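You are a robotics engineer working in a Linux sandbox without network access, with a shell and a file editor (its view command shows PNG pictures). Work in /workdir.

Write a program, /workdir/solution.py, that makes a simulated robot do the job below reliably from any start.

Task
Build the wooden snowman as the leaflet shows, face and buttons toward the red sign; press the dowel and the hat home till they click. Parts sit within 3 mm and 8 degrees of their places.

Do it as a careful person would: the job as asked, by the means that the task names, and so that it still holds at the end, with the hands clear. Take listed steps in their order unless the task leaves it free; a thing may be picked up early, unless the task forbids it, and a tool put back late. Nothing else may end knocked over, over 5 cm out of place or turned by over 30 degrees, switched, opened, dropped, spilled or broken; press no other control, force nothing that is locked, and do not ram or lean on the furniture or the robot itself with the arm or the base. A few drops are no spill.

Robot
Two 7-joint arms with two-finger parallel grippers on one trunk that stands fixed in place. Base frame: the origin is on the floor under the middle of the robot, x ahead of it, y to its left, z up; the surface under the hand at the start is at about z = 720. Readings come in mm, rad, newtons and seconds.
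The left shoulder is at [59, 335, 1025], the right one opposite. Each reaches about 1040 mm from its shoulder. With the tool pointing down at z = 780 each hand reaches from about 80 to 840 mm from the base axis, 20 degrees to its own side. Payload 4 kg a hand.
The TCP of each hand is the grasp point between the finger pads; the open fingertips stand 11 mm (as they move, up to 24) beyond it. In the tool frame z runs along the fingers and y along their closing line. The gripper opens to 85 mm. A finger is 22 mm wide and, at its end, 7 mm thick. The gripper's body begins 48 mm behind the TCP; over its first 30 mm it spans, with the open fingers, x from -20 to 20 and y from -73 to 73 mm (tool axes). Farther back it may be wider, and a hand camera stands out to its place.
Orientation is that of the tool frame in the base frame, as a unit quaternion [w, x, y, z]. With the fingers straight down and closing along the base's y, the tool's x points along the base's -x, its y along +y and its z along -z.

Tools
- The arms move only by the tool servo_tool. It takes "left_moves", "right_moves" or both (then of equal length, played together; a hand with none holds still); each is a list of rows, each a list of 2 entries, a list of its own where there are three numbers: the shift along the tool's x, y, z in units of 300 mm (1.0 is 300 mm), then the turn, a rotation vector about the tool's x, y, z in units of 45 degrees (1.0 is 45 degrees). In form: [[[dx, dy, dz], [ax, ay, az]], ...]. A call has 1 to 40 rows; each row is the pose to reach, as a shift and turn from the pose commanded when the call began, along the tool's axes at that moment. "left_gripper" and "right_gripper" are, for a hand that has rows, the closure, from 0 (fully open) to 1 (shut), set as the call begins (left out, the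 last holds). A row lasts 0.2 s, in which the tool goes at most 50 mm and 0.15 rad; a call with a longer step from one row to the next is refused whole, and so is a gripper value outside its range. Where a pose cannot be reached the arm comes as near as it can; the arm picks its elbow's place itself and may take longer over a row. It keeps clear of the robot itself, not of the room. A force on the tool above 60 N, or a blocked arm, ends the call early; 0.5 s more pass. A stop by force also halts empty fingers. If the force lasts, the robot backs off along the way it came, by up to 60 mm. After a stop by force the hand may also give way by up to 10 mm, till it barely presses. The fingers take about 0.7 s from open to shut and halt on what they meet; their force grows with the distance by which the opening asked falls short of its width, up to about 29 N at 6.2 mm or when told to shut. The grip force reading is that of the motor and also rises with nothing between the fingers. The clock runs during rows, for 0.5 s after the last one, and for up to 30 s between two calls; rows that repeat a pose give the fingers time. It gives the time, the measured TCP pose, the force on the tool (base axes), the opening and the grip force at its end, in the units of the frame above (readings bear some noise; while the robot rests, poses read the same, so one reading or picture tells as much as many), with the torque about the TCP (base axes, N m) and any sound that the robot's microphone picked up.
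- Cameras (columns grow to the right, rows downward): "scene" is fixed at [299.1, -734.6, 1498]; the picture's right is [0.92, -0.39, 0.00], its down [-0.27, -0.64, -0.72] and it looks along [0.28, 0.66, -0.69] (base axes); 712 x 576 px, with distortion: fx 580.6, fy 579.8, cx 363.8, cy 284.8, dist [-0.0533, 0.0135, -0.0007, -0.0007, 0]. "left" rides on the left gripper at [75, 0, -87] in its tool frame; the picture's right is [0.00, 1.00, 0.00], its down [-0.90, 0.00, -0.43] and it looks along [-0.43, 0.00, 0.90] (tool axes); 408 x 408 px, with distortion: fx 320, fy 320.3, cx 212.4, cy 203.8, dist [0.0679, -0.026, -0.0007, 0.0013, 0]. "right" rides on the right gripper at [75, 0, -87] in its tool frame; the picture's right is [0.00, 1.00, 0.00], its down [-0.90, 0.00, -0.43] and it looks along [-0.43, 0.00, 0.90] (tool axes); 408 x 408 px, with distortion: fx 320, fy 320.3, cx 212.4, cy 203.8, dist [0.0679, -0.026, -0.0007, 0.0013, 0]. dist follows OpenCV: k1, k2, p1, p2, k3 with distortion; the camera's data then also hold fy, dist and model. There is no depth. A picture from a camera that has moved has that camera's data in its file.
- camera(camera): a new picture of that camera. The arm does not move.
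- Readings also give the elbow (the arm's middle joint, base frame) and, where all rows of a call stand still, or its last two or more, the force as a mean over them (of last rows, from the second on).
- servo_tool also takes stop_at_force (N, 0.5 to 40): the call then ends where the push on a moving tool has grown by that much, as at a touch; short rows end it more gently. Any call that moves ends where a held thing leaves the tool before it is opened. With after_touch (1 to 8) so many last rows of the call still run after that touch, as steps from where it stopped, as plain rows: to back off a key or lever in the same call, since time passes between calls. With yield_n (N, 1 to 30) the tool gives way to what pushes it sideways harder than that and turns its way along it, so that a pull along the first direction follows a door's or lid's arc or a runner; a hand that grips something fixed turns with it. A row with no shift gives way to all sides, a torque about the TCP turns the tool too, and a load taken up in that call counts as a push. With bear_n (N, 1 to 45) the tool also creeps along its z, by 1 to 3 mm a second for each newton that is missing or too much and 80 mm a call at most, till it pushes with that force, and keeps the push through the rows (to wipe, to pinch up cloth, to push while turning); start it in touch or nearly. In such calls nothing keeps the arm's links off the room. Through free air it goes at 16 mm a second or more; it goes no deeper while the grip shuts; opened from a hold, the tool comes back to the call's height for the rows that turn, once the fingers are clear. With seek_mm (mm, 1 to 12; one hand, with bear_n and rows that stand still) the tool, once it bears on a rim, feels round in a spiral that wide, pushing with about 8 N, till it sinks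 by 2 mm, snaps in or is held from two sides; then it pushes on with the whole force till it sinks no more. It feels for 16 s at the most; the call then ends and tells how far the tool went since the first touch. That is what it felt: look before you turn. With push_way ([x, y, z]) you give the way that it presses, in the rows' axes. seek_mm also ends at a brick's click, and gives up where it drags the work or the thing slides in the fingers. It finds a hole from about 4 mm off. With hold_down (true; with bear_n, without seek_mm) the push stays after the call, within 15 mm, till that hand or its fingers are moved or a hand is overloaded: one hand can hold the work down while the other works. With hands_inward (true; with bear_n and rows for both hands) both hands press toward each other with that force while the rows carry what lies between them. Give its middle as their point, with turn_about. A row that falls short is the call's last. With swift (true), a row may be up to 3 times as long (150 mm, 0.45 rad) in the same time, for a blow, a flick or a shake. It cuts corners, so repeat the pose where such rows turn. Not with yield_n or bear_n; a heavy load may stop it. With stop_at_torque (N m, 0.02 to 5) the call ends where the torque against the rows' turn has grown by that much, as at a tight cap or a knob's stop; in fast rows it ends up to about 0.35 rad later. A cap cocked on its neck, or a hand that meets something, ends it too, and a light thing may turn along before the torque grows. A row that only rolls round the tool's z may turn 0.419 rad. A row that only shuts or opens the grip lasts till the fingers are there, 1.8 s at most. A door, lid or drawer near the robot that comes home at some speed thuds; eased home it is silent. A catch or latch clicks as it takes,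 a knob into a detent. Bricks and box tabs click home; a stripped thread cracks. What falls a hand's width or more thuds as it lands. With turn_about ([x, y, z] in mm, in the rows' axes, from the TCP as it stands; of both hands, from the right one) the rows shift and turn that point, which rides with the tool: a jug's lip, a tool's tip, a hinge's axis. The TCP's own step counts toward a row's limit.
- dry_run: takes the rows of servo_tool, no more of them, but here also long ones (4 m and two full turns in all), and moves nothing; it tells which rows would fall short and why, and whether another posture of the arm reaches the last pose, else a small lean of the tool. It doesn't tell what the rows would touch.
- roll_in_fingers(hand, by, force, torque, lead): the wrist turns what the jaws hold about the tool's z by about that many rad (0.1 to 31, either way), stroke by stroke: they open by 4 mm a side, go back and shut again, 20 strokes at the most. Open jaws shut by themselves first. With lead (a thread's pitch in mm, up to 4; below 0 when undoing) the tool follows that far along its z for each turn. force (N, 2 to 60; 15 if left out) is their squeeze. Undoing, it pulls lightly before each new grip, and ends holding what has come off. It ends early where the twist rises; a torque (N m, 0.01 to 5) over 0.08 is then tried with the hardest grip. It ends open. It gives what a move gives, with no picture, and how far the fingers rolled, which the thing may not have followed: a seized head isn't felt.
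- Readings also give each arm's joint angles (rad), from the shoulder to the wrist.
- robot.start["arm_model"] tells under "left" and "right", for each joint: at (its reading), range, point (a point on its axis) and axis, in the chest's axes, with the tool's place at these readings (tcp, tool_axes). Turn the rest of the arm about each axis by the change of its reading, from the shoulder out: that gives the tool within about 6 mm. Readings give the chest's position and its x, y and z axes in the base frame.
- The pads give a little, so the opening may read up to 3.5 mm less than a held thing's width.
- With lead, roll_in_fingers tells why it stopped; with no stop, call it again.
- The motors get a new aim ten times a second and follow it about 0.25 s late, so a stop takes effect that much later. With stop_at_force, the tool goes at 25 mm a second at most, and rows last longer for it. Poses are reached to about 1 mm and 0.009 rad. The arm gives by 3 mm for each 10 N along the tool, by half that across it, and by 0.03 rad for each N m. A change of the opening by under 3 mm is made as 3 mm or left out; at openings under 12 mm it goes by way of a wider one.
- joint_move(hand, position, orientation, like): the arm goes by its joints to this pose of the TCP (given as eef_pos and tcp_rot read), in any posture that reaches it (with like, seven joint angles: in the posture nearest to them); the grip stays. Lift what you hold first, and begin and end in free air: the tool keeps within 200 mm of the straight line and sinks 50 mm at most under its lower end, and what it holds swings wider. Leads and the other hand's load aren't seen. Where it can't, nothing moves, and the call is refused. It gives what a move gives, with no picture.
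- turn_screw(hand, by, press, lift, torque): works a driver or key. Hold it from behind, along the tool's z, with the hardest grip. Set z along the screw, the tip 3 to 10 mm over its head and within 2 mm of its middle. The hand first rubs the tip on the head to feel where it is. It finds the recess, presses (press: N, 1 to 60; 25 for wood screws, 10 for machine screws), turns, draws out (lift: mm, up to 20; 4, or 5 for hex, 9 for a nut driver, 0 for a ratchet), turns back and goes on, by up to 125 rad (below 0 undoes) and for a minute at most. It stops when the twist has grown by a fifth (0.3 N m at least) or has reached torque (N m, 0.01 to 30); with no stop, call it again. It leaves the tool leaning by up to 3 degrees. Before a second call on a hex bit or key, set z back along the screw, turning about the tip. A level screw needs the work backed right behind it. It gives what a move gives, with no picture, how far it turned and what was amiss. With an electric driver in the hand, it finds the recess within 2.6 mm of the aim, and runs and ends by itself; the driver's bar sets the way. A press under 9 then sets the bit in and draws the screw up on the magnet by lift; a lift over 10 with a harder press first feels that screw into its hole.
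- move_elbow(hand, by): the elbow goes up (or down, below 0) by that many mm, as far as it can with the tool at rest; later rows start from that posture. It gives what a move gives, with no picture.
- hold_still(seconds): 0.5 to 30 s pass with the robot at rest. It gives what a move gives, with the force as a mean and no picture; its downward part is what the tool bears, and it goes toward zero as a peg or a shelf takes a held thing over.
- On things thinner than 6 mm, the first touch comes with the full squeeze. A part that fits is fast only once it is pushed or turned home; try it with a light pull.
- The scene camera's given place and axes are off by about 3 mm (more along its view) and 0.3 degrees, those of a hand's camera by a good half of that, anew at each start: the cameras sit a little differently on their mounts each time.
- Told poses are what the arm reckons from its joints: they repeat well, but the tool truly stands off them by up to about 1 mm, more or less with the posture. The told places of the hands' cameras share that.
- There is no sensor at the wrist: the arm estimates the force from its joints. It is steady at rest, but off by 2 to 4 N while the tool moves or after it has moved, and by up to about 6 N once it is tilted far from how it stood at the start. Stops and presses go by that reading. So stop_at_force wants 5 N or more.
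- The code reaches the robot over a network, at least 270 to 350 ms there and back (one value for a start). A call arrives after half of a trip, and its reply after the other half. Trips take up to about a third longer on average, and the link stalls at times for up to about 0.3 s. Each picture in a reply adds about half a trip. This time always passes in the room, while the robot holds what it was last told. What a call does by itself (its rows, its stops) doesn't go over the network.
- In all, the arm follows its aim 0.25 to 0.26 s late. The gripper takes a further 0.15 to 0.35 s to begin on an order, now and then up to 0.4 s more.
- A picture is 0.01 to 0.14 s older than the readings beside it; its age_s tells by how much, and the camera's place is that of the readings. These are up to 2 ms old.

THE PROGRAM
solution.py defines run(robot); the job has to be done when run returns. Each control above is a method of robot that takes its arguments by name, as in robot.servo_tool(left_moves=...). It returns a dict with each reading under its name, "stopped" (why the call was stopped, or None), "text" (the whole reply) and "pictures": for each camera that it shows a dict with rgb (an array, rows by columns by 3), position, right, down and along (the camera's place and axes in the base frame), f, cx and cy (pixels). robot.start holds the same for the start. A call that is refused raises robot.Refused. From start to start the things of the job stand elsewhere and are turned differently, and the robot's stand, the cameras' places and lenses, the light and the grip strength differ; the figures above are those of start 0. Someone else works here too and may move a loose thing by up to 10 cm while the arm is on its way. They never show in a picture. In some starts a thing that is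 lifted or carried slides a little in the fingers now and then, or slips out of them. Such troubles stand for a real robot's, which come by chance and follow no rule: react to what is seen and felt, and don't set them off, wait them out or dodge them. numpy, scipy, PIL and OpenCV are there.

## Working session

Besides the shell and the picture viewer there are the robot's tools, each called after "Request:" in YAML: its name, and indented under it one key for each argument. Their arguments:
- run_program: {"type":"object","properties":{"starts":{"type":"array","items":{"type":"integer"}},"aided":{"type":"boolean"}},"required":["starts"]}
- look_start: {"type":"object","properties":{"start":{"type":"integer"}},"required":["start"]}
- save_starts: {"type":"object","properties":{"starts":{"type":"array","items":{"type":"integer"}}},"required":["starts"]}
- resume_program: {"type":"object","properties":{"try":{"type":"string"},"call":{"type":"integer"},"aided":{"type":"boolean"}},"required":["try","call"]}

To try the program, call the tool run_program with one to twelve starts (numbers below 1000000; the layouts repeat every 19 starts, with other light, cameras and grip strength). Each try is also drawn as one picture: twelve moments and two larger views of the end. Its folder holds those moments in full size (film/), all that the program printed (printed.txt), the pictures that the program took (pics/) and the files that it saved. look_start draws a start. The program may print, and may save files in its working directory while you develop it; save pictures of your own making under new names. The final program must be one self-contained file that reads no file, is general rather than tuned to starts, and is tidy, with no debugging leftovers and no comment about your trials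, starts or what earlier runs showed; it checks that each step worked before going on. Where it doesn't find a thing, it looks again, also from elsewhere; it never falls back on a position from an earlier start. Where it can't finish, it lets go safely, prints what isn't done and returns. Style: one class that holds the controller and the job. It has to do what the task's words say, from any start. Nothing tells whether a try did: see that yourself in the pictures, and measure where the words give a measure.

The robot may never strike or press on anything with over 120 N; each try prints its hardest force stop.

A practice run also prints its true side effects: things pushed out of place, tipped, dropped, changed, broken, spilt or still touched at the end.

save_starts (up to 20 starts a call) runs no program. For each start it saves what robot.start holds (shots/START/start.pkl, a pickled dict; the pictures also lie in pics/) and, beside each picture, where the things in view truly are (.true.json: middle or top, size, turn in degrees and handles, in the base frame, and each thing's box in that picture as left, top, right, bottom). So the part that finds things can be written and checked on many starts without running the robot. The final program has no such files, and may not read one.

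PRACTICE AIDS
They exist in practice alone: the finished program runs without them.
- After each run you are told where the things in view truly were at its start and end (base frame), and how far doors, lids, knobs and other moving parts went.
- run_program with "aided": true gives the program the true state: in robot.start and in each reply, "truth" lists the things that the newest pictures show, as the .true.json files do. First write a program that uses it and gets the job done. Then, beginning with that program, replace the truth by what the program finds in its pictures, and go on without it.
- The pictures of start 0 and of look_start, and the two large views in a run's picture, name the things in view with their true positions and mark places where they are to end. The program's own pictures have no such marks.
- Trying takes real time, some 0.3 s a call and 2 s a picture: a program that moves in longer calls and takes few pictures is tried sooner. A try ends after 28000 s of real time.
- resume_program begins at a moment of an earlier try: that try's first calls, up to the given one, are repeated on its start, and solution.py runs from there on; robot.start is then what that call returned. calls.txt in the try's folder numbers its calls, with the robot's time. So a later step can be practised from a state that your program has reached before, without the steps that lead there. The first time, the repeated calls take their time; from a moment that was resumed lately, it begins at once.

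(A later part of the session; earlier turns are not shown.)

```bash
cd /workdir && cat src/f_look.py
```

```text
    # ------------------------------------------------------------ finding the things

    def look(self, target, eyes, distance=160, hands=HANDS, ignore=()):
        """A picture of a point from the best of some (direction, cost) that has a free line of sight."""
        choices = []
        for way, cost in eyes:
            gap = self.gaps(target + np.outer(np.linspace(30, distance, 14), way), ignore).min()
            eye = along(target + way * distance, -way)
            choices += [(eye @ turn(Z * roll) @ turn(X * -8) @ inverse(MOUNT), cost + 15 * max(0, 12 - gap))
                        for roll in range(0, 360, 30) if gap > 0]
        return self.picture(self.nearest_to(target, choices, FULL_OPENING, hands=hands))

    def unhidden(self, view, frame, ignore):
        """A view without the things that stand between its camera and a pose, and without the brim behind the crown."""
        eye = place(view.camera)
        solids = [solid for name, other in self.where.items() if name not in (*ignore, 'stand', 'dowel')
                  and norm(place(other) - eye) < norm(place(frame) - eye) for solid in solids_of(PARTS[name], other)]
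        if 'crown' in ignore and 'brim' in self.built:
            solids += solids_of(PARTS['brim'], self.where['brim'])
        if 'dowel' in self.built and 'dowel' not in ignore:
            above = (inverse(self.where['dowel']) @ frame)[2, 3] + 10
            solids += solids_of(cut(PARTS['dowel'], min(above, 70), 80), self.where['dowel'])
        return covered(view, solids, 3)

    def overview(self, round_number):
        """Pictures of the whole table from above, from other places in each round."""
        x, tilt = ((590, 25.5), (640, 45), (500, 25.5))[round_number % 3]
        views = []
        for hand, y in (('left', 330), ('right', -110), ('right', -370), ('left', 90)):
            goal = viewpoint(np.array([x, y, BOARD]), 450, tool((0, 0, 0), 0, tilt, 180))
            if self.go(hand, goal, None if self.held[hand] else FULL_OPENING):
                views.append(self.picture(hand))
        return views

    def survey(self, round_number, refuted=()):
        """Finds the loose things anew, passing over the snowman, the leaflet and some further solids."""
        views = self.overview(round_number)
        if self.leaflet is None:
            self.leaflet, self.board = leaflet_in(views), board_in(views)
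        solids = [solid for name in self.built for solid in solids_of(PARTS[name], self.where[name])]
        if self.leaflet is not None:
            solids.append(box(self.leaflet @ pose(Z * 100), 1, LEAFLET_HALF + 5, 100))
        self.identify([covered(view, [*solids, *refuted], 2) for view in views])

    def identify(self, views):
        """Gives each loose part the likeliest place that the views show and that no likelier part takes."""
        loose = [name for name in STEPS if name not in self.built]
        if 'stand' not in self.where:
            loose.append('stand')
        for name in loose:
            self.where.pop(name, None)
        for rank, least in ((0, 0.55), (1, 0.5), (0, 0.35), (1, 0.35)):
            found = [(score + 0.15 * (name in TWIGS and self.within_board(place(frame)) > 0), name, frame)
                     for name in loose if name not in self.where for model, frames in restings(name)[rank:rank + 1]
                     for score, frame in sightings(model, frames, views)]
            for score, name, frame in sorted(found, key=lambda entry: -entry[0]):
                taken = any(norm((place(frame) - place(self.where[other]))[:2]) < 18
                            for other in loose if other in self.where)
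                if score > least and name not in self.where and not taken:
                    self.where[name] = frame
        if all(name in loose and name in self.where for name in TWIGS):
            self.where.update(zip(TWIGS, sorted((self.where[name] for name in TWIGS), key=lambda frame: -frame[1, 3])))
        for name in RESTS:
            if name in self.where and name + ' rest' not in self.rests:
                self.note_rest(name)

    def within_board(self, point):
        """How far inside the board's edge a point lies."""
        return 100 if self.board is None else cv2.pointPolygonTest(self.board, (point[0], point[1]), True)

    def note_rest(self, name):
        """Notes what a part rests on as a thing to keep clear of."""
        (radius, half, height), frame = RESTS[name], self.where[name]
        self.rests[name + ' rest'] = shape('blue', radius, half, []), moved(frame, Z * (BOARD + height - frame[2, 3]))

    def stand_in(self, view):
        """The stand's pose in a view, turned as its sign tells; None if it isn't about where it was."""
        stand = self.where['stand']
        view = self.unhidden(view, stand, ('sign',))
        yaws = range(-20, 21, 10) if 'sign' in self.where else range(0, 360, 10)
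        sign, share = recognised(PARTS['sign'], [stand @ turn(Z * yaw) @ SIGN_AT for yaw in yaws], [view],
                                 [2, 2, 0.5, 0, 0, 5], 12)
        stand = along(place(stand), Z, (place(sign) - place(stand)) @ sign[:3, 0] * sign[:3, 0])
        stand, rim_share = recognised(PARTS['stand'], [stand], [covered(view, solids_of(PARTS['sign'], sign), 6)],
                                      [3, 3, 4, 0, 0, 0])
        return stand if share > 0.5 and rim_share > 0.7 else None

    def set_stand(self, stand):
        """Notes the stand's pose, and with it that of everything on it."""
        stand = pose((*place(stand)[:2], BOARD + PARTS['stand'].half), stand[:3, :3])
        change = stand @ inverse(self.where['stand'])
        for name, frame in self.where.items():
            if name in self.built or name in STEPS and self.is_mounted(name, frame):
                self.where[name] = change @ frame
        self.where['stand'], self.where['sign'] = stand, stand @ SIGN_AT

    def find_stand(self):
        """Measures where the stand is now and where its sign faces."""
        for attempt in range(3):
            eyes = [(heading(180 + aside + 100 * attempt, rise), abs(aside) / 3 + abs(rise - 55))
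                    for aside in range(-60, 61, 30) for rise in (40, 55, 70)]
            stand = self.stand_in(self.look(place(self.where['stand']), eyes, 230, ignore=('stand', 'sign', *STEPS)))
            if stand is not None:
                return self.set_stand(stand)
            found = sightings(PARTS['stand'], restings('stand')[0][1], self.overview(attempt))
            if found:
                self.set_stand(pose(place(found[0][1]), self.where['stand'][:3, :3]))
                del self.where['sign']
        raise RuntimeError('cannot see the stand with its sign')

    def calibrate(self, hand):
        """Measures how a camera sits on its hand, from pictures of the stand with the hand rolled four ways."""
        top = place(self.where['stand']) + Z * PARTS['stand'].half
        azimuth = bearing(top - self.arms[hand].points[1])
        views, stands = [], []
        for roll, distance in ((180, 240), (180, 150), (-70 * SIDE[hand], 150), (0, 150)):
            choices = [(viewpoint(top, distance + more, tool(top, azimuth, 25, roll + aside)), more + abs(aside))
                       for more in (0, 40) for aside in (0, -30, 30)]
            if self.go_to_best(hand, choices):
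                view = self.picture(hand)
                stand = self.stand_in(view)
                if stand is not None:
                    views.append(covered(view, solids_of(PARTS['sign'], stand @ SIGN_AT), 6))
                    stands.append(stand)
                    self.set_stand(stand)
        if len(views) < 3 or np.ptp(place(np.array(stands)), axis=0)[:2].max() > 12:
            raise RuntimeError(f'the {hand} camera did not get a steady sight of the stand')
        self.mount[hand], middle = fitted_mount(views, stands)
        self.set_stand(pose(middle, self.where['stand'][:3, :3]))
        self.calibrated.add(hand)

    def model(self, name, frame):
        """The model of as much of a part as shows at this pose."""
        part = PARTS[name]
        if name == 'dowel' and frame[2, 2] > 0.9:
            return STANDING_DOWEL
        if name in PLUGGED and self.is_mounted(name, frame):
            return cut(part, SOCKET_DEPTH - part.half, 99)
        return cut(part, 2 - part.half, part.half - 2) if part.colour == 'white' and name in self.built else part

    def under_head(self, name):
        return name == 'scarf' and 'head' in self.built

    def on_rest(self, name, frame):
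        part, height = PARTS[name], frame[2, 3]
        return bool(part.raised) and abs(height - BOARD - part.raised) < 3 and height - underside(part, frame) < 11

    def inspect(self, name, enough=1.0):
        """Measures a part's pose, from two or more sides where a hand gets there; tells whether it was there.

        A smaller share of its outline than usual may be enough."""
        part, frame = PARTS[name], self.where[name]
        mounted = self.is_mounted(name, frame)
        guesses = [pose(place(frame), way[:3, :3]) for _, ways in restings(name) for way in ways
                   if name != 'dowel' or abs(way[2, 2] - frame[2, 2]) < 0.5]
        if mounted:
            guesses = [frame @ turn(Z * yaw) for yaw in range(0, 360, 5 if name == 'scarf' else 360)]
        rise = 45 if part.colour == 'white' or name in ('dowel', 'crown') else 60
        if mounted:
            rise = 50 if name == 'scarf' else 25
        front = bearing(frame[:3, 0]) + TAILS * (name == 'scarf') if mounted and name in FACING else None
        views, sides, ignore = [], [], [name, name + ' rest'] + ['head'] * self.under_head(name)
        share, enough = 0, min(enough, part.sure)
        while len(views) < 4:
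            eyes = [(heading(azimuth, up), abs(up - rise) + (0 if front is None else abs(wrapped(azimuth - front)) / 2))
                    for azimuth in range(0, 360, 30) for up in (rise - 15, rise, rise + 15)
                    if all(45 < abs(wrapped(azimuth - side)) < (135 if len(sides) == 1 else 181) for side in sides)]
            try:
                view = self.look(place(frame), eyes, 140 + part.half, ignore=ignore)
            except LookupError:
                break
            views.append(self.unhidden(view, frame, (name,)))
            sides.append(bearing(place(view.camera) - place(frame)))
            tilt = 0 if part.colour == 'white' else 6
            frame, share = recognised(self.model(name, frame), guesses, views, [3, 3, 4, tilt, tilt, 8],
                                      70 if name in TWIGS and not mounted else 30)
            lead = math.inf
            if name in TWIGS and share > 0.3:
                frame = forked(frame, views, [0] if mounted else [0, 180])
                frame, share = fit(self.model(name, frame), frame, views, [2, 2, 2, 3, 3, 3], reaches=(6, 4, 2.5, 1.5))
                share *= mounted or agreement(part, frame, views) > 0.5
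            elif part.colour == 'white' and share > 0.3:
                ways = ALL_WAYS[:1 if name in self.built else 2 if mounted else None]
                frame, lead = likeliest_turn(part, pose(place(frame), self.where[name][:3, :3]), views, ways)
                frame, share = fit(self.model(name, frame), frame, views, [1, 1, 1, 2, 2, 4], reaches=(4, 2.5, 1.5))
                front = None if part.round else bearing(frame[:3, 0])
            share -= 0.5 * max(0, 0.3 - agreement(self.model(name, frame), frame, views))
            self.trace(name, frame, share, lead, views)
            if share < 0.3 or len(views) > 1 and (share < enough or lead > 1.0):
                break
        if share < enough:
            return False
        self.where[name] = self.settled(name, banded(frame, views) if name == 'crown' and not mounted else frame)
        self.where.update({plug: self.seat(plug) for plug in PLUGGED if plug in self.built and HOSTS[plug] == name})
        if name == 'dowel':
            self.tell_ends()
        if self.on_rest(name, self.where[name]):
            self.note_rest(name)
        return True

    def tell_ends(self):
        """Takes as the foot of a fallen dowel the end nearer to where it was; the hat clicks only on the other."""
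        frame = self.where['dowel']
        if frame[2, 2] < 0.5 and (place(frame) - self.foot)[:2] @ frame[:2, 2] < 0:
            self.where['dowel'] = frame @ turn(X * 180)
        self.foot = place(self.where['dowel'] @ FOOT)

    def settled(self, name, frame):
        """A measured pose, made level and set on its support where it nearly is."""
        part, frame = PARTS[name], righted(name, frame)
        if self.is_mounted(name, frame) and name not in ('large ball', 'buttoned ball', 'scarf', 'head', 'brim'):
            return frame
        way = frame[:3, 2]
        if name == 'dowel' and way[2] > 0.9:
            return moved(frame, way * (BOARD - underside(part, frame)))
        level = Z * np.sign(way[2]) if abs(way[2]) > 0.7 else unit(way * [1, 1, 0])
        if norm(swing(way, level)) < 5:
            frame = turned(frame, swing(way, level))
        if name in PLUGGED and abs(bearing(frame[2])) < 15:
            frame = along(place(frame), frame[:3, 2], Z)
        gaps = [height - underside(part, frame) for height in (TABLE, BOARD)]
        gaps += [BOARD + part.raised - frame[2, 3]] if part.raised else []
        gaps += [self.seat(name)[2, 3] - frame[2, 3]] if name in STACKED else []
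        gap = min(gaps, key=abs)
        return moved(frame, Z * gap) if abs(gap) < (3.5 if name in PLUGGED else 2.5) else frame

    def locate(self, name):
        """Measures where a part is: where it was, or else on the snowman, or else anywhere on the table."""
        if name in self.where and self.inspect(name):
            return
        self.find_stand()
        self.where[name] = self.seat(name)
        if self.inspect(name):
            return
        refuted = []
        for round_number in range(0 if name in self.built else 4):
            self.survey(round_number, refuted)
            if name in self.where:
                if self.inspect(name, 0.55):
                    return
                refuted += solids_of(PARTS[name], self.where.pop(name))
        raise RuntimeError(f'cannot find the {name}')
```

```bash
cd /workdir && cat src/b_parts.py; cat dev/lib.py; cat dev/hook.py; cat dev/x2.py
```

```text
# ---------------------------------------------------------------- the kit's parts

RING = np.array([heading(a) for a in np.arange(0, 360, 7.5)])
TABLE, BOARD = 720.0, 726.0
LEAFLET_HALF, LEAFLET_SLANT = 210.0, 26.0
ARM_ELEVATION, TAILS, TAILS_WIDTH = 25.0, -145.0, 20.5
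SIGN_AT = along((44, 0, 17), Y)
WITHIN_REACH = np.array([520, 0, BOARD])


def lathe(*profile):
    """Points of a convex body of revolution with these (z, radius) rings."""
    return np.concatenate([RING * radius + Z * z for z, radius in profile])


def rod(radius, start, end, chamfer):
    return lathe((start, radius - chamfer), (start + chamfer, radius), (end - chamfer, radius),
                 (end, radius - chamfer))


def box(frame, *half):
    return carried(frame, np.array(list(itertools.product((-1, 1), repeat=3))) * half)


def mark(at, normal, radius):
    """A round dark place on a surface: a hole or a dot of paint."""
    return Record(frame=along(at, normal), radius=radius)


def dot(ball_radius, azimuth, elevation, radius):
    way = heading(azimuth, elevation)
    return mark(way * math.sqrt(ball_radius ** 2 - radius ** 2), way, radius)


def bore(half, radius):
    return [mark(Z * half, Z, radius), mark(-Z * half, -Z, radius)]


def shape(colour, radius, half, solids, marks=(), **traits):
    """A part's model. girth bounds it about its axis from wide_from on; raised is its middle's height on its rest;
    a soft part is held at a width, a round one may sit at any turn about its axis, a reversible one either way up.
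    It counts as seen when the share `sure` of its outline fits."""
    usual = dict(girth=radius, wide_from=-half, width=2 * radius, raised=None, soft=False, round=False,
                 reversible=False, shown=(-math.inf, math.inf), sure=0.5)
    return Record(colour=colour, radius=radius, half=half, solids=solids, marks=marks, **{**usual, **traits})


def ball(radius, half, dots):
    rings = [(z, math.sqrt(radius ** 2 - z ** 2)) for z in half * np.sin(np.linspace(-1, 1, 17)) / math.sin(1)]
    return shape('white', radius, half, [lathe(*rings)], bore(half, 5.65) + [dot(radius, *spot) for spot in dots],
                 round=not dots, reversible=not dots)


def twig():
    branches = [carried(along(Z * 19, (0, side * 10.5, 8)), rod(1.9, 0, 13.2, 0.4)) for side in (1, -1)]
    return shape('brown', 3.25, 32, [rod(3.25, -32.3, 31.3, 0.8)] + branches, girth=11, wide_from=17, raised=16,
                 sure=0.68)


def scarf():
    ring = lathe(*[(4 * math.sin(a), 16 + 4 * math.cos(a)) for a in np.linspace(-1.5, 1.5, 11)])
    tails = [box(turn(Z * (TAILS + a)) @ pose(X * 22), 8, 3.5, 2) for a in (13, -13)]
    return shape('red', 20, 4, [ring] + tails, bore(4, 5.5), soft=True, width=36.5)


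def cut(part, low, high):
    """The stretch of a part that shows between two places on its axis."""
    solids = [np.clip(solid, (-math.inf, -math.inf, low), (math.inf, math.inf, high)) for solid in part.solids]
    return Record(**{**vars(part), 'solids': solids, 'shown': (low + 0.1, high - 0.1)})


def squashed(part, way, width):
    """A soft part as it looks when it is squeezed to a width along a direction of its own."""
    squeeze = pose(axes=np.eye(3) + (width / (2 * part.radius) - 1) * np.outer(way, way))
    return Record(**{**vars(part), 'solids': [carried(squeeze, solid) for solid in part.solids],
                     'marks': [Record(frame=squeeze @ spot.frame, radius=spot.radius) for spot in part.marks]})


PARTS = {
    'stand': shape('wood', 52, 10, [lathe((10, 50.5))], [mark(Z * 10, Z, 5.2)]),
    'sign': shape('red', 7.2, 24, [box(pose(), 1.5, 7, 24)]),
    'dowel': shape('wood', 4.85, 78, [rod(4.85, -78, 78, 1)], round=True, reversible=True),
    'large ball': ball(28, 23, []),
    'buttoned ball': ball(23, 19, [(90, ARM_ELEVATION, 3.7), (-90, ARM_ELEVATION, 3.7),
                                   (0, 24, 2.5), (0, 0, 2.5), (0, -24, 2.5)]),
    'scarf': scarf(),
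    'head': ball(19, 16, [(0, 0, 3.5), (24, 25, 2.0), (-24, 25, 2.0), (37, -20, 1.3), (-37, -20, 1.3),
                          (19, -32, 1.3), (-19, -32, 1.3), (0, -35, 1.3)]),
    'brim': shape('dark', 23, 2.5, [rod(23, -2.5, 2.5, 0.5)], bore(2.5, 6), raised=11.5, round=True, reversible=True),
    'crown': shape('dark and green', 14.8, 13, [lathe((-13, 14.7), (12, 14.5), (13, 13.5))], round=True, sure=0.6),
    'nose': shape('orange', 5.5, 20, [lathe((-8.3, 5.5), (4.5, 5.5), (20.5, 1.5)), rod(3.2, -19.4, -7, 0.8)],
                  raised=16, sure=0.7),
    'left twig': twig(),
    'right twig': twig(),
}
STANDING_DOWEL, DOWEL_TOP = cut(PARTS['dowel'], -48, 80), cut(PARTS['dowel'], 58, 80)
FOOT = pose(-Z * PARTS['dowel'].half)

# The leaflet's steps: the height of each stacked part over the stand's middle, and for each plugged part its host,
# the direction of its socket and how far its middle lies from the host's.
STACKED = {'dowel': 74, 'large ball': 33, 'buttoned ball': 75, 'scarf': 98, 'head': 118, 'brim': 136.5, 'crown': 152}
PLUGGED = {'nose': ('head', heading(0), 27), 'left twig': ('buttoned ball', heading(-90, ARM_ELEVATION), 40),
           'right twig': ('buttoned ball', heading(90, ARM_ELEVATION), 40)}
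STEPS = [*STACKED, *PLUGGED]
HOSTS = {**dict.fromkeys(STACKED, 'dowel'), 'dowel': 'stand', **{name: entry[0] for name, entry in PLUGGED.items()}}
PRESSED, FACING, TWIGS = ('dowel', 'crown'), ('buttoned ball', 'scarf', 'head'), ('left twig', 'right twig')
SOCKET_DEPTH = 13.0

# How far a plugged part may stand out of its seat when the hand that brought it lets go.
PROUD = pose(Z * 4)

# The cost of a grip that may lose its part; any detour is better.
SHAKY = 1000

# How far a part that has a front may be turned before it is set right.
LEEWAY = {'buttoned ball': 2.5, 'scarf': 4, 'head': 3}

# What the kit's parts rest on at first, as cylinders along each part: radius, half length and height of the middle.
RESTS = {'dowel': (12.5, 15, 15), 'brim': (18, 4.5, 4.5), 'nose': (11, 18, 8), **dict.fromkeys(TWIGS, (8, 27, 10))}


def distance_from(part, frame, points):
    """How far points lie outside the cylinders, or the ball, that hold a part."""
    local = (points - place(frame)) @ frame[:3, :3]
    out, up = norm(local[..., :2]), local[..., 2]
    gap = np.minimum(*(np.hypot(np.maximum(out - radius, 0), up - np.clip(up, low, part.half))
                       for radius, low in ((part.radius, -part.half), (part.girth, part.wide_from))))
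    return np.maximum(gap, norm(local) - part.radius) if part.colour == 'white' else gap


def balls_of(part, frame):
    """Balls (x, y, z, radius) that cover a part."""
    size = min(part.girth, part.half)
    centres = RING[::6] * (part.girth - size) if part.girth > part.half else \
        np.outer(np.linspace(-1, 1, 9) * (part.half - size), Z)
    return np.column_stack([carried(frame, centres), np.full(len(centres), size)])


def solids_of(part, frame):
    return [carried(frame, solid) for solid in part.solids]


def underside(part, frame):
    """The height of a part's lowest point."""
    return min(solid[:, 2].min() for solid in solids_of(part, frame))


def restings(name):
    """The ways in which a part may rest over the origin, the usual one first: (model, poses)."""
    part = PARTS[name]
    standing = [pose(Z * (BOARD + part.half))]

    def lying(height, yaws, slope=0):
        return [along(Z * (BOARD + height), heading(yaw, slope), Z) for yaw in yaws]
    if name in PLUGGED:
        leaning = [frame for slope in (-33, 33) for frame in lying(part.raised, range(0, 360, 10), slope)]
        return [(part, lying(height, range(0, 360, 10))) for height in (part.raised, part.radius)] + [(part, leaning)]
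    return {'dowel': [(STANDING_DOWEL, standing), (part, lying(part.radius, range(0, 180, 4)))],
            'scarf': [(part, [standing[0] @ turn(Z * yaw) for yaw in range(0, 360, 15)])],
            'brim': [(part, [pose(Z * (BOARD + PARTS['brim'].raised))]), (part, standing)],
            'crown': [(part, standing), (part, lying(part.radius, range(0, 180, 15)))]}.get(name, [(part, standing)])


def righted(name, frame):
    """Of the poses in which a part looks the same, the one whose z, or for a plugged part whose x, is most up."""
    if name == 'nose' or name in ('dowel', 'crown') and abs(frame[2, 2]) < 0.5:
        return along(place(frame), frame[:3, 2], Z)
    if name in PLUGGED:
        return frame if frame[2, 0] > 0 else frame @ turn(Z * 180)
    if frame[2, 2] < 0 and (PARTS[name].reversible or name == 'scarf'):
        return frame @ turn(heading(TAILS) * 180)
    return frame


def holds(name, on_rest, under_head):
    """The ways to take a part: (pose of the fingertips' middle in its frame, how far short of it they may stay, cost).

    A plugged part is taken with a corner of the fingertips between the posts of its rest. The nose shoots out of
    a grip on its cone, so it goes into the head only from the board, where the pads can lie flat on its thick end.
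    Under the head the scarf is taken by its tails."""
    def by_corner(at, below, tilt, roll, azimuth=0):
        return along((-below, 0, at), X, -Z) @ tool((0, 0, 0), azimuth, tilt, roll) @ pose(X * (11 if roll else -11))
    if name == 'nose':
        flat = [] if on_rest else [(by_corner(19.5, 5.5, tilt, 0), 2.5, 6 * tilt) for tilt in (0, 3)]
        return flat + [(by_corner(-6, 4.5, 45, roll, azimuth), 1.5, 20) for roll in (0, 180) for azimuth in (0, 180)]
    if name in TWIGS:
        return [(by_corner(6.3 - 3.5 * math.tan(math.radians(tilt)), 3.5, tilt, 180), 2.5, abs(tilt - 62))
                for tilt in (57, 62, 66)] + [(by_corner(4, 3.5, 0, roll), 2.5, 20) for roll in (0, 180)]
    if under_head:
        return [(tool(heading(TAILS) * 22.5 - Z * 2.5, TAILS + 180, tilt, roll) @ pose(X * (-11 if roll else 11)), 1,
                 abs(tilt - 10) + roll / 10) for tilt in (0, 5, 10, 17) for roll in (0, 180)]
    azimuths, aside = range(0, 360, 15), 5 if name in ('scarf', 'brim') else 0
    ways = [(0, tilt, 10) for tilt in range(0, 181, 15)]
    if name == 'scarf':
        azimuths = [TAILS + a + b for a in (0, 180) for b in range(-30, 31, 10)]
        ways = [(0, tilt, 10) for tilt in (0, 5, 10, 15)]
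    elif name == 'dowel':
        ways = [(66, tilt, 10) for tilt in (0, 15, 30)] + [(-20, 60, 16), (-20, 75, 13), (-20, 90, 10)]
    return [(tool(Z * at, azimuth, tilt, roll) @ pose((np.sign(tilt) * (aside if roll else -aside), 0, 12)), spare,
             0.3 * min(tilt, 180 - tilt) + 10 * (roll == 0) + SHAKY * (name == 'scarf' and tilt > 5))
            for azimuth in azimuths for at, tilt, spare in ways for roll in (180, 0)]


def touches(point):
    """Tool poses that touch a point from above with the tips of the shut fingers, and their tilts."""
    return [(tool(point, azimuth, tilt, 180) @ pose((11 if tilt else 0, 0, -fingertip(0))), tilt)
            for azimuth in range(0, 360, 15) for tilt in (0, 10, 20, 30, 45, 60)]
import pickle,glob,sys,time,json
for _f in sorted(glob.glob('/workdir/src/[a-d]_*.py')): exec(compile(open(_f).read(),_f,'exec'))
sys.path.insert(0,'/workdir/dev')
from mont import mont
np.set_printoptions(suppress=True,linewidth=200,precision=2)
def campose(p): return pose(p['position'],Rotation.from_matrix(np.column_stack([p['right'],p['down'],p['along']])).as_matrix())
def tl(r,h): return campose(r['pictures'][h])@inverse(MOUNT) if h+'_eef_pos' not in r else pose(r[h+'_eef_pos'],Rotation.from_quat(r[h+'_tcp_rot'],scalar_first=True).as_matrix())
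def oldviews(run):
    return {t:make_view(r['pictures'][c],c,tl(r,c),MOUNT,r.get(c+'_gripper_width',85),np.ones(3)) for t,c,r in pickle.load(open(glob.glob(f'/workdir/runs/{run}*')[0]+'/log.pkl','rb')) if c!='scene'}
def overlay(view,items,size=380,zoom=None,showfree=False):
    """items: (part,frame)"""
    P=[project(view,carried(T,outline(p,T,view)[0])) for p,T in items]
    A=np.concatenate(P); H,W=view.free.shape; A=A[(A>0).all(1)&(A<W).all(1)]
    if not len(A): A=np.array([[0,0],[W,H]])
    c=(A.min(0)+A.max(0))/2; z=zoom or size/(np.ptp(A,axis=0).max()+24)
    M=np.array([[z,0,size/2-z*c[0]],[0,z,size/2-z*c[1]]])
    src=view.image*(1 if not showfree else (0.6+0.4*view.free[...,None]))
    im=cv2.warpAffine(np.clip(src,0,255).astype(np.uint8),M,(size,size),flags=cv2.INTER_CUBIC)
    for p in P:
        for u in p@M[:,:2].T+M[:,2]: cv2.circle(im,tuple(int(x) for x in (u*16).round()),14,(0,255,0),-1,cv2.LINE_AA,4)
    return im
def rundir(run):
    run=str(run)
    if '/' in run: return run
    r,_,st=run.partition(':')
    if r=='-': r=sorted(glob.glob('/workdir/runs/*'))[-1].split('/')[-1][:3]
    return sorted(glob.glob(f'/workdir/runs/{int(r):03d}_start{st or "*"}'))[0]
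def load(run): return pickle.load(open(rundir(run)+'/log.pkl','rb'))
def mkview(e,mount=None):
    g=balance(e['pic']['rgb'],e['gains'])
    return make_view(e['pic'],e['hand'],e['tool'],e['mount'] if mount is None else mount,e['opening'],g)
def u8(a): return np.clip(a,0,255).astype(np.uint8)
NAMES={'large ball':'large ball','buttoned ball':'buttoned ball','felt scarf':'scarf','snowman head':'head','hat brim':'brim','carrot nose':'nose','long dowel':'dowel','hat crown':'crown','log stand':'stand'}
def truth_poses(truth):
    out={}
    for t in truth:
        c=np.array(t['centre'],float); n=NAMES.get(t['name'])
        if t['name']=='twig arm': n='left twig' if t['yaw']>0 else 'right twig'
        if n is None: continue
        T=pose(c)@turn(Z*(t['yaw']-90))
        if t['tilt']>170: T=T@turn(X*180)
        if n in('nose','left twig','right twig'): T=along(c,heading(t['yaw']),Z)
        if n=='stand': T[2,3]-=7; out['sign']=T@SIGN_AT
        if n=='brim': T[2,3]+=.5
        if n=='scarf': T=T@pose((4.5,2.5,0))
        out[n]=T
    return out
RUNS=['8:0']+[f'9:{k}' for k in (2,3,5,7,8,9,11,12,15,16,17)]
def alltruth(L):
    o={}
    for e in L: o={**truth_poses(e['truth']),**o}
    return o
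def builder(run, step='end'):
    exec(''.join(open(f).read() for f in sorted(glob.glob('/workdir/src/[e-y]_*.py'))), globals())
    n,blob=pickle.load(open(rundir(run)+'/states.pkl','rb'))[step]
    b=SnowmanBuilder.__new__(SnowmanBuilder); vars(b).update(pickle.loads(blob)); [vars(p).setdefault("wide_from",-p.half) for p,_ in b.rests.values()]; b.trace=lambda *a,**k:None; b.built=set(b.built); vars(b).setdefault('tried',[]); vars(b).setdefault('presses',collections.Counter()); vars(b).setdefault('foot',np.zeros(3)); vars(b).setdefault('home',vars(b).get('snapped'))
    return b
def at_call(run, n, step='end'):
    """an offline builder as it stood after call n (things as at the last picture before it)"""
    b=builder(run, step)
    for k,name,kw,aim,fn,r in pickle.load(open(rundir(run)+'/calls.pkl','rb')):
        if k<=n: b.readings.update(r)
    e=[e for e in load(run) if e['n']<=n][-1]
    b.where=dict(e['where']); b.built=set(e['built']); b.held={h:l and Record(**l) for h,l in e['held'].items()}
    b.aim={h:b.tool(h) for h in HANDS}
    b.trace_push=b.trace_plan=b.trace
    return b
def fake(b, verbose=True):
    """lets an offline builder move by the model's kinematics"""
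    def put(hand, T, j):
        b.aim[hand]=T; b.readings[hand+'_eef_pos']=place(T); b.readings[hand+'_tcp_rot']=np.roll(Rotation.from_matrix(T[:3,:3]).as_quat(),1); b.readings[hand+'_joint angles']=j
    def servo(hand, path, opening=None, **k):
        j=followed(b.arms[hand], b.joints(hand), path)
        if verbose: print('   servo',hand,len(path),opening,place(path[-1]).round(), 'FAIL' if j is None else f'clear {b.clearance(hand,j,opening).min():.1f}')
        if j is None: return False
        put(hand,path[-1],j[-1])
        if opening is not None: b.readings[hand+'_gripper_width']=opening
        return True
    def swing(hand,goal,posture):
        if verbose: print('   swing',hand,place(goal).round())
        put(hand,goal,posture); return True
    b.servo=servo; b.swing_over=swing; b.prodded=getattr(b,'prodded',set()); b.trace_push=b.trace_plan=b.trace
    return b
def picview(run, tag, b, opening=85):
    """a view from a saved picture of a final run, with the mounts and gains of builder b"""
    from PIL import Image
    f=glob.glob(rundir(run)+f'/pics/{int(tag):03d}_*.png')[0]; hand=f.split('_')[-1][:-4]
    p=json.load(open(f[:-3]+'json')); p=p.get('camera',p); p['rgb']=np.array(Image.open(f).convert('RGB')); p.setdefault('f',p.get('fx'))
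    return make_view(p,hand,campose(p)@inverse(MOUNT),b.mount[hand],opening,balance(p['rgb'],b.gains[hand]))
def recal(run, b, tags, stand):
    """sets builder b's mounts from a final run's calibration pictures"""
    b.mount={h:MOUNT for h in HANDS}; b.built=set(); b.where={'stand':stand}
    for h,ts in tags.items():
        b.gains[h]=None
        views,stands=[],[]
        for t in ts:
            v=picview(run,t,b); s=b.stand_in(v)
            if s is not None: views.append(covered(v,solids_of(PARTS['sign'],s@SIGN_AT),6)); stands.append(s); b.set_stand(s)
        b.mount[h],mid=fitted_mount(views,stands); b.set_stand(pose(mid,b.where['stand'][:3,:3]))
        b.gains[h]=balance(v.image/ (v.image.mean()*0+1),None) if False else None


# ================= DEV HOOK =================
import pickle, time, traceback, sys
np.set_printoptions(suppress=True, linewidth=200, precision=2)
class Spy:
    def __init__(s, robot):
        s._r = robot; s.start = robot.start; s.Refused = robot.Refused; s.n = 0; s.truth = robot.start.get('truth'); s.pic = None; s.calls = []
    def __getattr__(s, name):
        f = getattr(s._r, name)
        def g(**k):
            s.n += 1
            try: r = f(**k)
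            except s.Refused as e:
                print('   REFUSED', name, str(e)[:200]); raise
            if 'truth' in r and name == 'camera': s.truth = r['truth']
            if name == 'camera': s.pic = r['pictures'][k['camera']]
            else:
                extra = [l for l in r['text'].split('\n') if 'short' in l or not l.startswith(('left', 'right', 'chest', 'clock', 'stopped', 'truth'))]
                if extra or r['stopped']: BUILDER[0].say('   CALL', name, r['stopped'], [e[:200] for e in extra])
            s.calls.append((s.n, name, {a: (len(b) if a.endswith('moves') else b) for a, b in k.items()}, BUILDER[0].aim.copy(), sys._getframe(3).f_code.co_name, {a: b for a, b in r.items() if a not in ('pictures', 'text', 'truth')}))
            return r
        return g
TRUE={'large ball':'large ball','buttoned ball':'buttoned ball','scarf':'felt scarf','head':'snowman head','brim':'hat brim','nose':'carrot nose','dowel':'long dowel','crown':'hat crown','stand':'log stand','left twig':'twig arm','right twig':'twig arm'}
class Dev(SnowmanBuilder):
    def __init__(s, robot):
        s.log = []; s.tag = ''; s.out = open('trace.txt', 'w'); s.states = {}
        super().__init__(robot)
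    def say(s, *a):
        print(f"[{s.robot.n} {s.readings['clock']:.0f}s]", *a, file=s.out, flush=True)
    def picture(s, hand):
        v = super().picture(hand)
        f = sys._getframe(1); tag = s.tag or (f.f_back if f.f_code.co_name == 'look' else f).f_code.co_name
        s.log.append(dict(tag=tag, n=s.robot.n, hand=hand, pic=s.robot.pic, tool=v.tool, mount=s.mount[hand], opening=s.opening(hand), gains=s.gains[hand], truth=s.robot.truth, where=dict(s.where), built=list(s.built), held={h: l and dict(vars(l)) for h, l in s.held.items()}, joints=s.joints(hand), fits=[]))
        v.log = s.log[-1]
        return v
    def true(s, name):
        return [t for t in (s.robot.truth or []) if name in t['name']]
    def trace(s, name, frame, share, lead, views, model=None):
        views[-1].log['fits'].append((name, frame, share, vars(model) if model else None))
        T = sorted(s.true(TRUE[name]), key=lambda t: norm(np.array(t['centre']) - place(frame)))
        tr = ''
        if T:
            t = T[0]; c = np.array(t['centre'], float) - (Z * 7 if name == 'stand' else 0)
            yaw = bearing(frame[:3, 2]) if name in PLUGGED else bearing(frame[:3, 0]) + 90
            tr = f"err {(place(frame) - c).round(1)} yaw {wrapped(yaw - t['yaw']):.1f} truetilt {t['tilt']}"
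        s.say(sys._getframe(1).f_code.co_name, name, views[-1].hand[0], len(views), place(frame).round(1), f"az {bearing(frame[:3, 0]):.1f} tilt {math.degrees(math.acos(np.clip(frame[2, 2], -1, 1))):.1f} share {share:.2f} lead {lead:.1f}", tr)
    def trace_push(s, name, short):
        s.say('  pushed', name, f'short {short:.1f} clicks {len(s.home)}')
    def trace_plan(s, name, p):
        d = lambda T: f"az {bearing(T[:3, 2]):.0f} tilt {math.degrees(math.acos(np.clip(-T[2, 2], -1, 1))):.0f} camaz {bearing(T[:3, 0]):.0f}"
        s.say('PLAN', name, p.hand, f'cost {p.cost:.0f}', 'pick', d(s.where[name] @ inverse(p.grip)), 'put', d(p.target @ inverse(p.grip)), place(p.target).round(), f'yaw {bearing(p.target[:3, 0]):.0f}', 'grip', place(p.grip).round(1))
    def do_step(s, name):
        s.states[name + "'" * sum(k.rstrip("'") == name for k in s.states)] = (s.robot.n, pickle.dumps({k: v for k, v in vars(s).items() if k not in ('robot', 'log', 'out', 'states', 'tag')}))
        s.say('=== STEP', name)
        ok = super().do_step(name)
        s.say('=== DONE' if ok else '=== FAILED', name)
        s.dump()
        return ok
    @contextlib.contextmanager
    def attempt(s, what):
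        with super().attempt(what):
            try: yield
            except RuntimeError: raise
            except LookupError as e:
                if type(e) is not LookupError: s.say('>> BUG', traceback.format_exc())
                else: s.say('   at', [f.name for f in traceback.extract_tb(e.__traceback__)][1:])
                raise
            except Exception:
                s.say('>> BUG', traceback.format_exc()); raise
    def dump(s):
        s.states['end'] = (s.robot.n, pickle.dumps({k: v for k, v in vars(s).items() if k not in ('robot', 'log', 'out', 'states', 'tag')}))
        pickle.dump(s.log, open('log.pkl', 'wb')); pickle.dump(s.robot.calls, open('calls.pkl', 'wb')); pickle.dump(s.states, open('states.pkl', 'wb'))
_print = print
def print(*a, **k):
    _print(*a, **k)
    if 'file' not in k and BUILDER: BUILDER[0].say('>>', *a)
BUILDER = []
def make(robot, state=None):
    if state is None: b = Dev(Spy(robot))
    else:
        import base64
        b = Dev.__new__(Dev); b.robot = Spy(robot); b.log = []; b.tag = ''; b.out = open('trace.txt', 'w'); b.states = {}
        vars(b).update(pickle.loads(base64.b64decode(state)))
        b.built = set(b.built); vars(b).setdefault('home', vars(b).get('snapped')); vars(b).setdefault('tried', []); vars(b).setdefault('presses', collections.Counter()); vars(b).setdefault('foot', np.zeros(3)); vars(b).setdefault('prodded', set()); vars(b).__setitem__('handled', b.handled if isinstance(vars(b).get('handled'), list) else ['x']); [vars(p).setdefault('wide_from', -p.half) for p, _ in b.rests.values()]
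    BUILDER[:] = [b]
    return b
TRIES = 14
def run(robot):
    b = make(robot)
    try:
        b.build()
    finally:
        b.dump()
```

```bash
cd /workdir && grep -n -m40 "" runs/078_start262/trace.txt | cut -c1-190; echo; for s in 261 264 266 258 269 272 273 274 275 276 277; do echo -n "$s: "; grep "pushed dowel" runs/078_start$s/trace.txt | sed 's/.*short //; s/ clicks.*//' | tr '\n' ' '; echo; done
```

```text
1:[28 67s] === STEP dowel
2:[30 70s] inspect dowel r 1 [ 665.2 -136.2  804. ] az 0.1 tilt 0.2 share 0.92 lead inf err [ 0.2 -1.2 -0. ] yaw -89.9 truetilt 0
3:[32 74s] inspect dowel r 2 [ 665.8 -136.2  799.8] az -0.0 tilt 0.2 share 0.93 lead inf err [ 0.8 -1.2 -4.2] yaw -90.0 truetilt 0
4:[32 74s] PLAN dowel right cost 5 pick az -5 tilt 0 camaz -0 put az -180 tilt 0 camaz -180 [595. -16. 810.] yaw -180 grip [-0.  -0.  78.7]
5:[35 81s] take dowel r 1 [ 666.  -135.7  804. ] az -0.0 tilt 0.2 share 1.00 lead 0.0 err [ 1.  -0.7  0. ] yaw -90.0 truetilt 0
6:[43 97s] see_load dowel r 1 [607.1 -15.5 834.4] az -179.9 tilt 0.5 share 0.99 lead 0.0 err [-0.9 -0.5  2.4] yaw -89.9 truetilt 0
7:[43 97s] see_host stand r 1 [595.6 -15.1 736. ] az -179.8 tilt 0.0 share 1.00 lead 0.0 err [ 0.6 -0.1  0. ] yaw 0.2 truetilt 0
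8:[56 114s]   pushed dowel short 0.0 clicks 0
9:[62 122s]   pushed dowel short -6.9 clicks 0
10:[65 125s] see_load dowel r 1 [608.1 -15.4 834.5] az -179.8 tilt 0.5 share 0.99 lead 0.0 err [ 0.1 -0.4  2.5] yaw -89.8 truetilt 1
11:[65 125s] see_host stand r 1 [609.5 -18.6 736. ] az -179.8 tilt 0.0 share 0.51 lead 0.0 err [  1.5  -3.6 -17. ] yaw 0.2 truetilt 0
12:[67 127s] see_load dowel r 1 [583.6   8.8 833.7] az -179.9 tilt 0.3 share 0.96 lead 0.0 err [-0.4 -0.2  2.7] yaw -89.9 truetilt 1
13:[67 127s] see_host stand r 1 [587.3  -0.  736. ] az -179.8 tilt 0.0 share 0.40 lead 0.0 err [  4.3  -9.  -16. ] yaw 0.2 truetilt 1
14:[88 170s] >>    REFUSED joint_move it found no way there; nothing moved
15:[106 210s] >> dowel: cannot see the stand with its sign
16:[108 215s] see_load dowel r 1 [540.9 -19.7 831.1] az 59.8 tilt 2.5 share 0.86 lead 0.0 err [0.9 2.3 4.1] yaw -90.2 truetilt 1
17:[132 261s] inspect dowel r 1 [538.8 -33.6 817.1] az -60.6 tilt 0.2 share 0.97 lead inf err [ -0.2 -10.6   2.1] yaw 149.4 truetilt 0
18:[135 271s] inspect dowel r 2 [539.  -23.3 815.9] az -60.6 tilt 0.2 share 0.95 lead inf err [-0.  -0.3  0.9] yaw 149.4 truetilt 0
19:[153 299s]    CALL servo_tool None ['heard: snap']
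20:[153 300s]   pushed dowel short -4.1 clicks 1
21:[160 314s] inspect dowel r 1 [538.5 -23.6 810.1] az -60.1 tilt 0.7 share 0.96 lead inf err [-0.5 -0.6  0.1] yaw 149.9 truetilt 1
22:[162 318s] inspect dowel r 2 [538.8 -23.6 809.3] az -59.8 tilt 0.8 share 0.98 lead inf err [-0.2 -0.6 -0.7] yaw 150.2 truetilt 1
23:[162 318s] === DONE dowel
24:[162 318s] === STEP large ball
25:[164 321s] inspect large ball l 1 [646.4 184.1 748.7] az 0.2 tilt 1.0 share 1.00 lead 1.9 err [-0.6 -0.9 -0.3] yaw 109.2 truetilt 0
26:[167 329s] inspect large ball l 2 [646.4 184.8 749.3] az 0.8 tilt 0.9 share 1.00 lead 3.5 err [-0.6 -0.2  0.3] yaw 109.8 truetilt 0
27:[167 329s] PLAN large ball right cost 25 pick az 91 tilt 60 camaz 91 put az 90 tilt 60 camaz 90 [538. -23. 769.] yaw 0 grip [0.  0.  8.2]
28:[173 349s] take large ball r 1 [647.3 184.1 749. ] az 0.8 tilt 0.0 share 1.00 lead 0.0 err [ 0.3 -0.9 -0. ] yaw 109.8 truetilt 0
29:[180 363s] see_load large ball r 1 [574.9 -84.7 917.4] az -0.1 tilt 1.1 share 0.99 lead 0.0 err [-0.1 -0.7  0.4] yaw 108.9 truetilt 1
30:[180 363s] see_host stand r 1 [539.3 -24.  736. ] az 60.2 tilt 0.0 share 1.00 lead 0.0 err [ 1.3 -2.   0. ] yaw 0.2 truetilt 0
31:[180 363s] see_host dowel r 1 [539.  -24.2 809.3] az -59.8 tilt 0.8 share 1.00 lead 0.0 err [ 0.  -1.2 -0.7] yaw 150.2 truetilt 1
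32:[189 376s]   pushed large ball short 0.1 clicks 1
33:[198 392s]   pushed large ball short -141.5 clicks 1
34:[205 406s] inspect large ball r 1 [538.1 -23.1 769.5] az -0.4 tilt 0.2 share 0.91 lead 9.4 err [ 0.1 -0.1  0.5] yaw 107.6 truetilt 0
35:[207 411s] inspect large ball r 2 [538.6 -23.1 769.1] az -0.0 tilt 0.1 share 0.92 lead 9.4 err [ 0.6 -0.1  0.1] yaw 108.0 truetilt 0
36:[207 411s] === DONE large ball
37:[207 411s] === STEP buttoned ball
38:[209 415s] inspect buttoned ball r 1 [ 565.9 -180.8  744.9] az 113.1 tilt 0.7 share 0.98 lead 1.4 err [-0.1 -0.8 -0.1] yaw 0.1 truetilt 0
39:[211 419s] inspect buttoned ball r 2 [ 565.9 -180.4  745.3] az 113.1 tilt 0.6 share 0.98 lead 3.2 err [-0.1 -0.4  0.3] yaw 0.1 truetilt 0
40:[211 419s] PLAN buttoned ball left cost 16 pick az 23 tilt 30 camaz 23 put az -31 tilt 30 camaz -31 [539. -23. 811.] yaw 59 grip [ 0.  0. 10.]

261: -0.2 -10.4 -2.7 
264: -1.7 -9.0 -2.2 
266: -1.3 -9.5 -1.6 
258: -1.6 -8.8 -2.3 
269: 0.2 -9.5 -2.4 
272: -0.8 -8.5 -2.3 
273: -1.6 -8.5 -3.6 
274: 0.5 -9.2 -2.1 
275: -0.9 -7.8 -4.2 
276: 0.3 -9.5 -2.4 
277: -1.1 -7.7 -3.0 
```

```bash
cd /workdir && for d in runs/07[0-9]_start* runs/06[0-9]_start* runs/05[0-9]_start*; do [ -f $d/trace.txt ] && grep -q "pushed crown" $d/trace.txt && { echo -n "${d#runs/}: "; grep "pushed crown" $d/trace.txt | head -4 | sed 's/.*short //; s/ clicks /c/' | tr '\n' ' '; echo -n " | dowel "; grep "pushed dowel" $d/trace.txt | head -4 | sed 's/.*short //; s/ clicks /c/' | tr '\n' ' '; echo; }; done | head -50
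```

```text
077_start206: -0.8c1 -12.1c1 0.7c1 1.3c1  | dowel 
078_start258: -0.2c1 -12.0c2 1.9c2 2.0c3  | dowel -1.6c0 -8.8c0 -2.3c1 
078_start261: -0.7c1 -9.9c2 1.6c2 1.6c3  | dowel -0.2c0 -10.4c0 -2.7c1 
078_start262: 5.5c1 -0.4c1 -12.6c2 1.2c2  | dowel 0.0c0 -6.9c0 -4.1c1 
078_start264: -0.5c1 -12.1c2 1.6c2 1.7c3  | dowel -1.7c0 -9.0c0 -2.2c1 
078_start266: -0.9c1 -12.4c2 1.6c2 1.6c3  | dowel -1.3c0 -9.5c0 -1.6c1 
078_start269: 0.2c1 -12.6c2 1.8c2 1.5c3  | dowel 0.2c0 -9.5c0 -2.4c1 
078_start272: -0.3c1 -11.8c2 1.4c2 2.2c3  | dowel -0.8c0 -8.5c0 -2.3c1 
078_start273: 5.7c1 -0.6c1 -12.6c2 1.5c2  | dowel -1.6c0 -8.5c0 -3.6c1 
078_start274: -0.3c1 -11.1c2 1.5c2 1.6c3  | dowel 0.5c0 -9.2c0 -2.1c1 
078_start275: -0.4c1 -12.4c2  | dowel -0.9c0 -7.8c0 -4.2c1 
078_start276: -0.5c1 -11.8c2 1.8c2 1.7c3  | dowel 0.3c0 -9.5c0 -2.4c1 
078_start277: -0.1c1 -12.5c2 1.1c2 2.1c3  | dowel -1.1c0 -7.7c0 -3.0c1 
061_start224: -0.9c1 -12.3c2 2.8c2 2.0c3  | dowel 0.8c0 -8.9c0 -3.9c1 
061_start225: -0.3c1 -12.0c2 1.0c2 1.6c3  | dowel -0.8c0 -8.2c0 -1.9c1 
061_start226: -0.2c1 -12.5c2 1.1c2 1.5c3  | dowel -1.4c0 -8.9c0 -2.5c1 
061_start227: 5.6c1 5.2c1 -0.1c1 -13.0c2  | dowel 1.6c0 -8.3c0 -3.8c1 
061_start228: 0.2c1 -12.9c2  | dowel 3.3c0 -7.0c1 
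061_start229: 0.3c1 -12.5c2 1.2c2 0.8c3  | dowel -1.2c0 -9.1c0 -2.1c1 
061_start230: -0.8c1 -12.2c2 1.2c2 1.8c3  | dowel 1.2c0 -7.7c0 -2.6c1 
061_start231: -0.3c1 -10.7c1 0.8c2 0.5c2  | dowel 0.4c0 -10.2c0 -2.7c1 
061_start232: 5.7c1 5.3c1 0.1c1 -13.1c2  | dowel 1.3c0 -9.4c0 -0.7c1 
061_start238: -0.3c1 -12.0c2 1.6c2 1.5c3  | dowel 1.2c0 -8.2c0 -3.4c1 
061_start241: 5.8c1 5.6c1 -0.2c1 -12.8c2  | dowel 1.6c0 -7.7c0 -3.1c1 
061_start242: 0.2c1 -12.3c2 1.8c2 1.8c3  | dowel -0.4c0 -8.6c0 -3.0c1 
063_start245: -0.6c1 -11.9c2 1.7c2 1.2c3  | dowel -1.0c0 -8.7c0 -2.1c1 
064_start232: -0.7c1 -12.4c2 1.7c2 1.8c3  | dowel 0.3c0 -10.1c0 -1.9c1 
065_start239: -0.2c1 -12.5c2 1.8c2 1.1c3  | dowel 0.3c0 -8.7c0 -4.0c1 
055_start212: 0.0c1 -12.2c2 1.9c2 1.7c3  | dowel -0.9c0 -9.0c0 -2.9c1 
055_start213: -0.7c1 -12.3c2 3.5c2 2.8c3  | dowel -0.6c0 -9.1c0 -2.0c1 
055_start214: -0.6c1 -12.1c2 2.5c2 1.6c3  | dowel -0.3c0 -7.4c0 -3.2c1 
055_start215: 6.0c1 5.6c1 -0.1c1 -12.3c2  | dowel -1.1c0 -9.3c0 -1.3c1 
055_start216: 0.1c1 -12.6c2 2.0c2 2.2c3  | dowel -0.5c0 -7.8c0 -2.8c1 
055_start217: -0.7c1 -11.8c2 1.9c2  | dowel -0.2c0 -9.0c0 -2.5c1 
055_start218: 5.5c1 5.1c1 -0.7c1 -13.2c2  | dowel 0.1c0 -9.6c0 -2.7c1 
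055_start219: -0.1c1 -12.5c2 1.8c2 1.8c3  | dowel 1.0c0 -8.8c0 -3.3c1 
055_start220: -1.0c1 -12.2c2 1.3c2 1.8c3  | dowel 0.4c0 -14.3c1 
055_start221: -0.5c1 -12.3c2 1.3c2 1.5c3  | dowel -1.3c0 -8.4c0 -3.0c1 
055_start222: 0.4c1 -12.3c2 1.4c2 1.5c3  | dowel 2.9c0 -8.0c0 -3.9c1 
055_start223: 5.9c1 5.8c1 -0.2c1 -11.0c1  | dowel 1.3c0 -8.0c0 -3.4c1 
056_start217: 1.5c3 2.1c3  | dowel 
```

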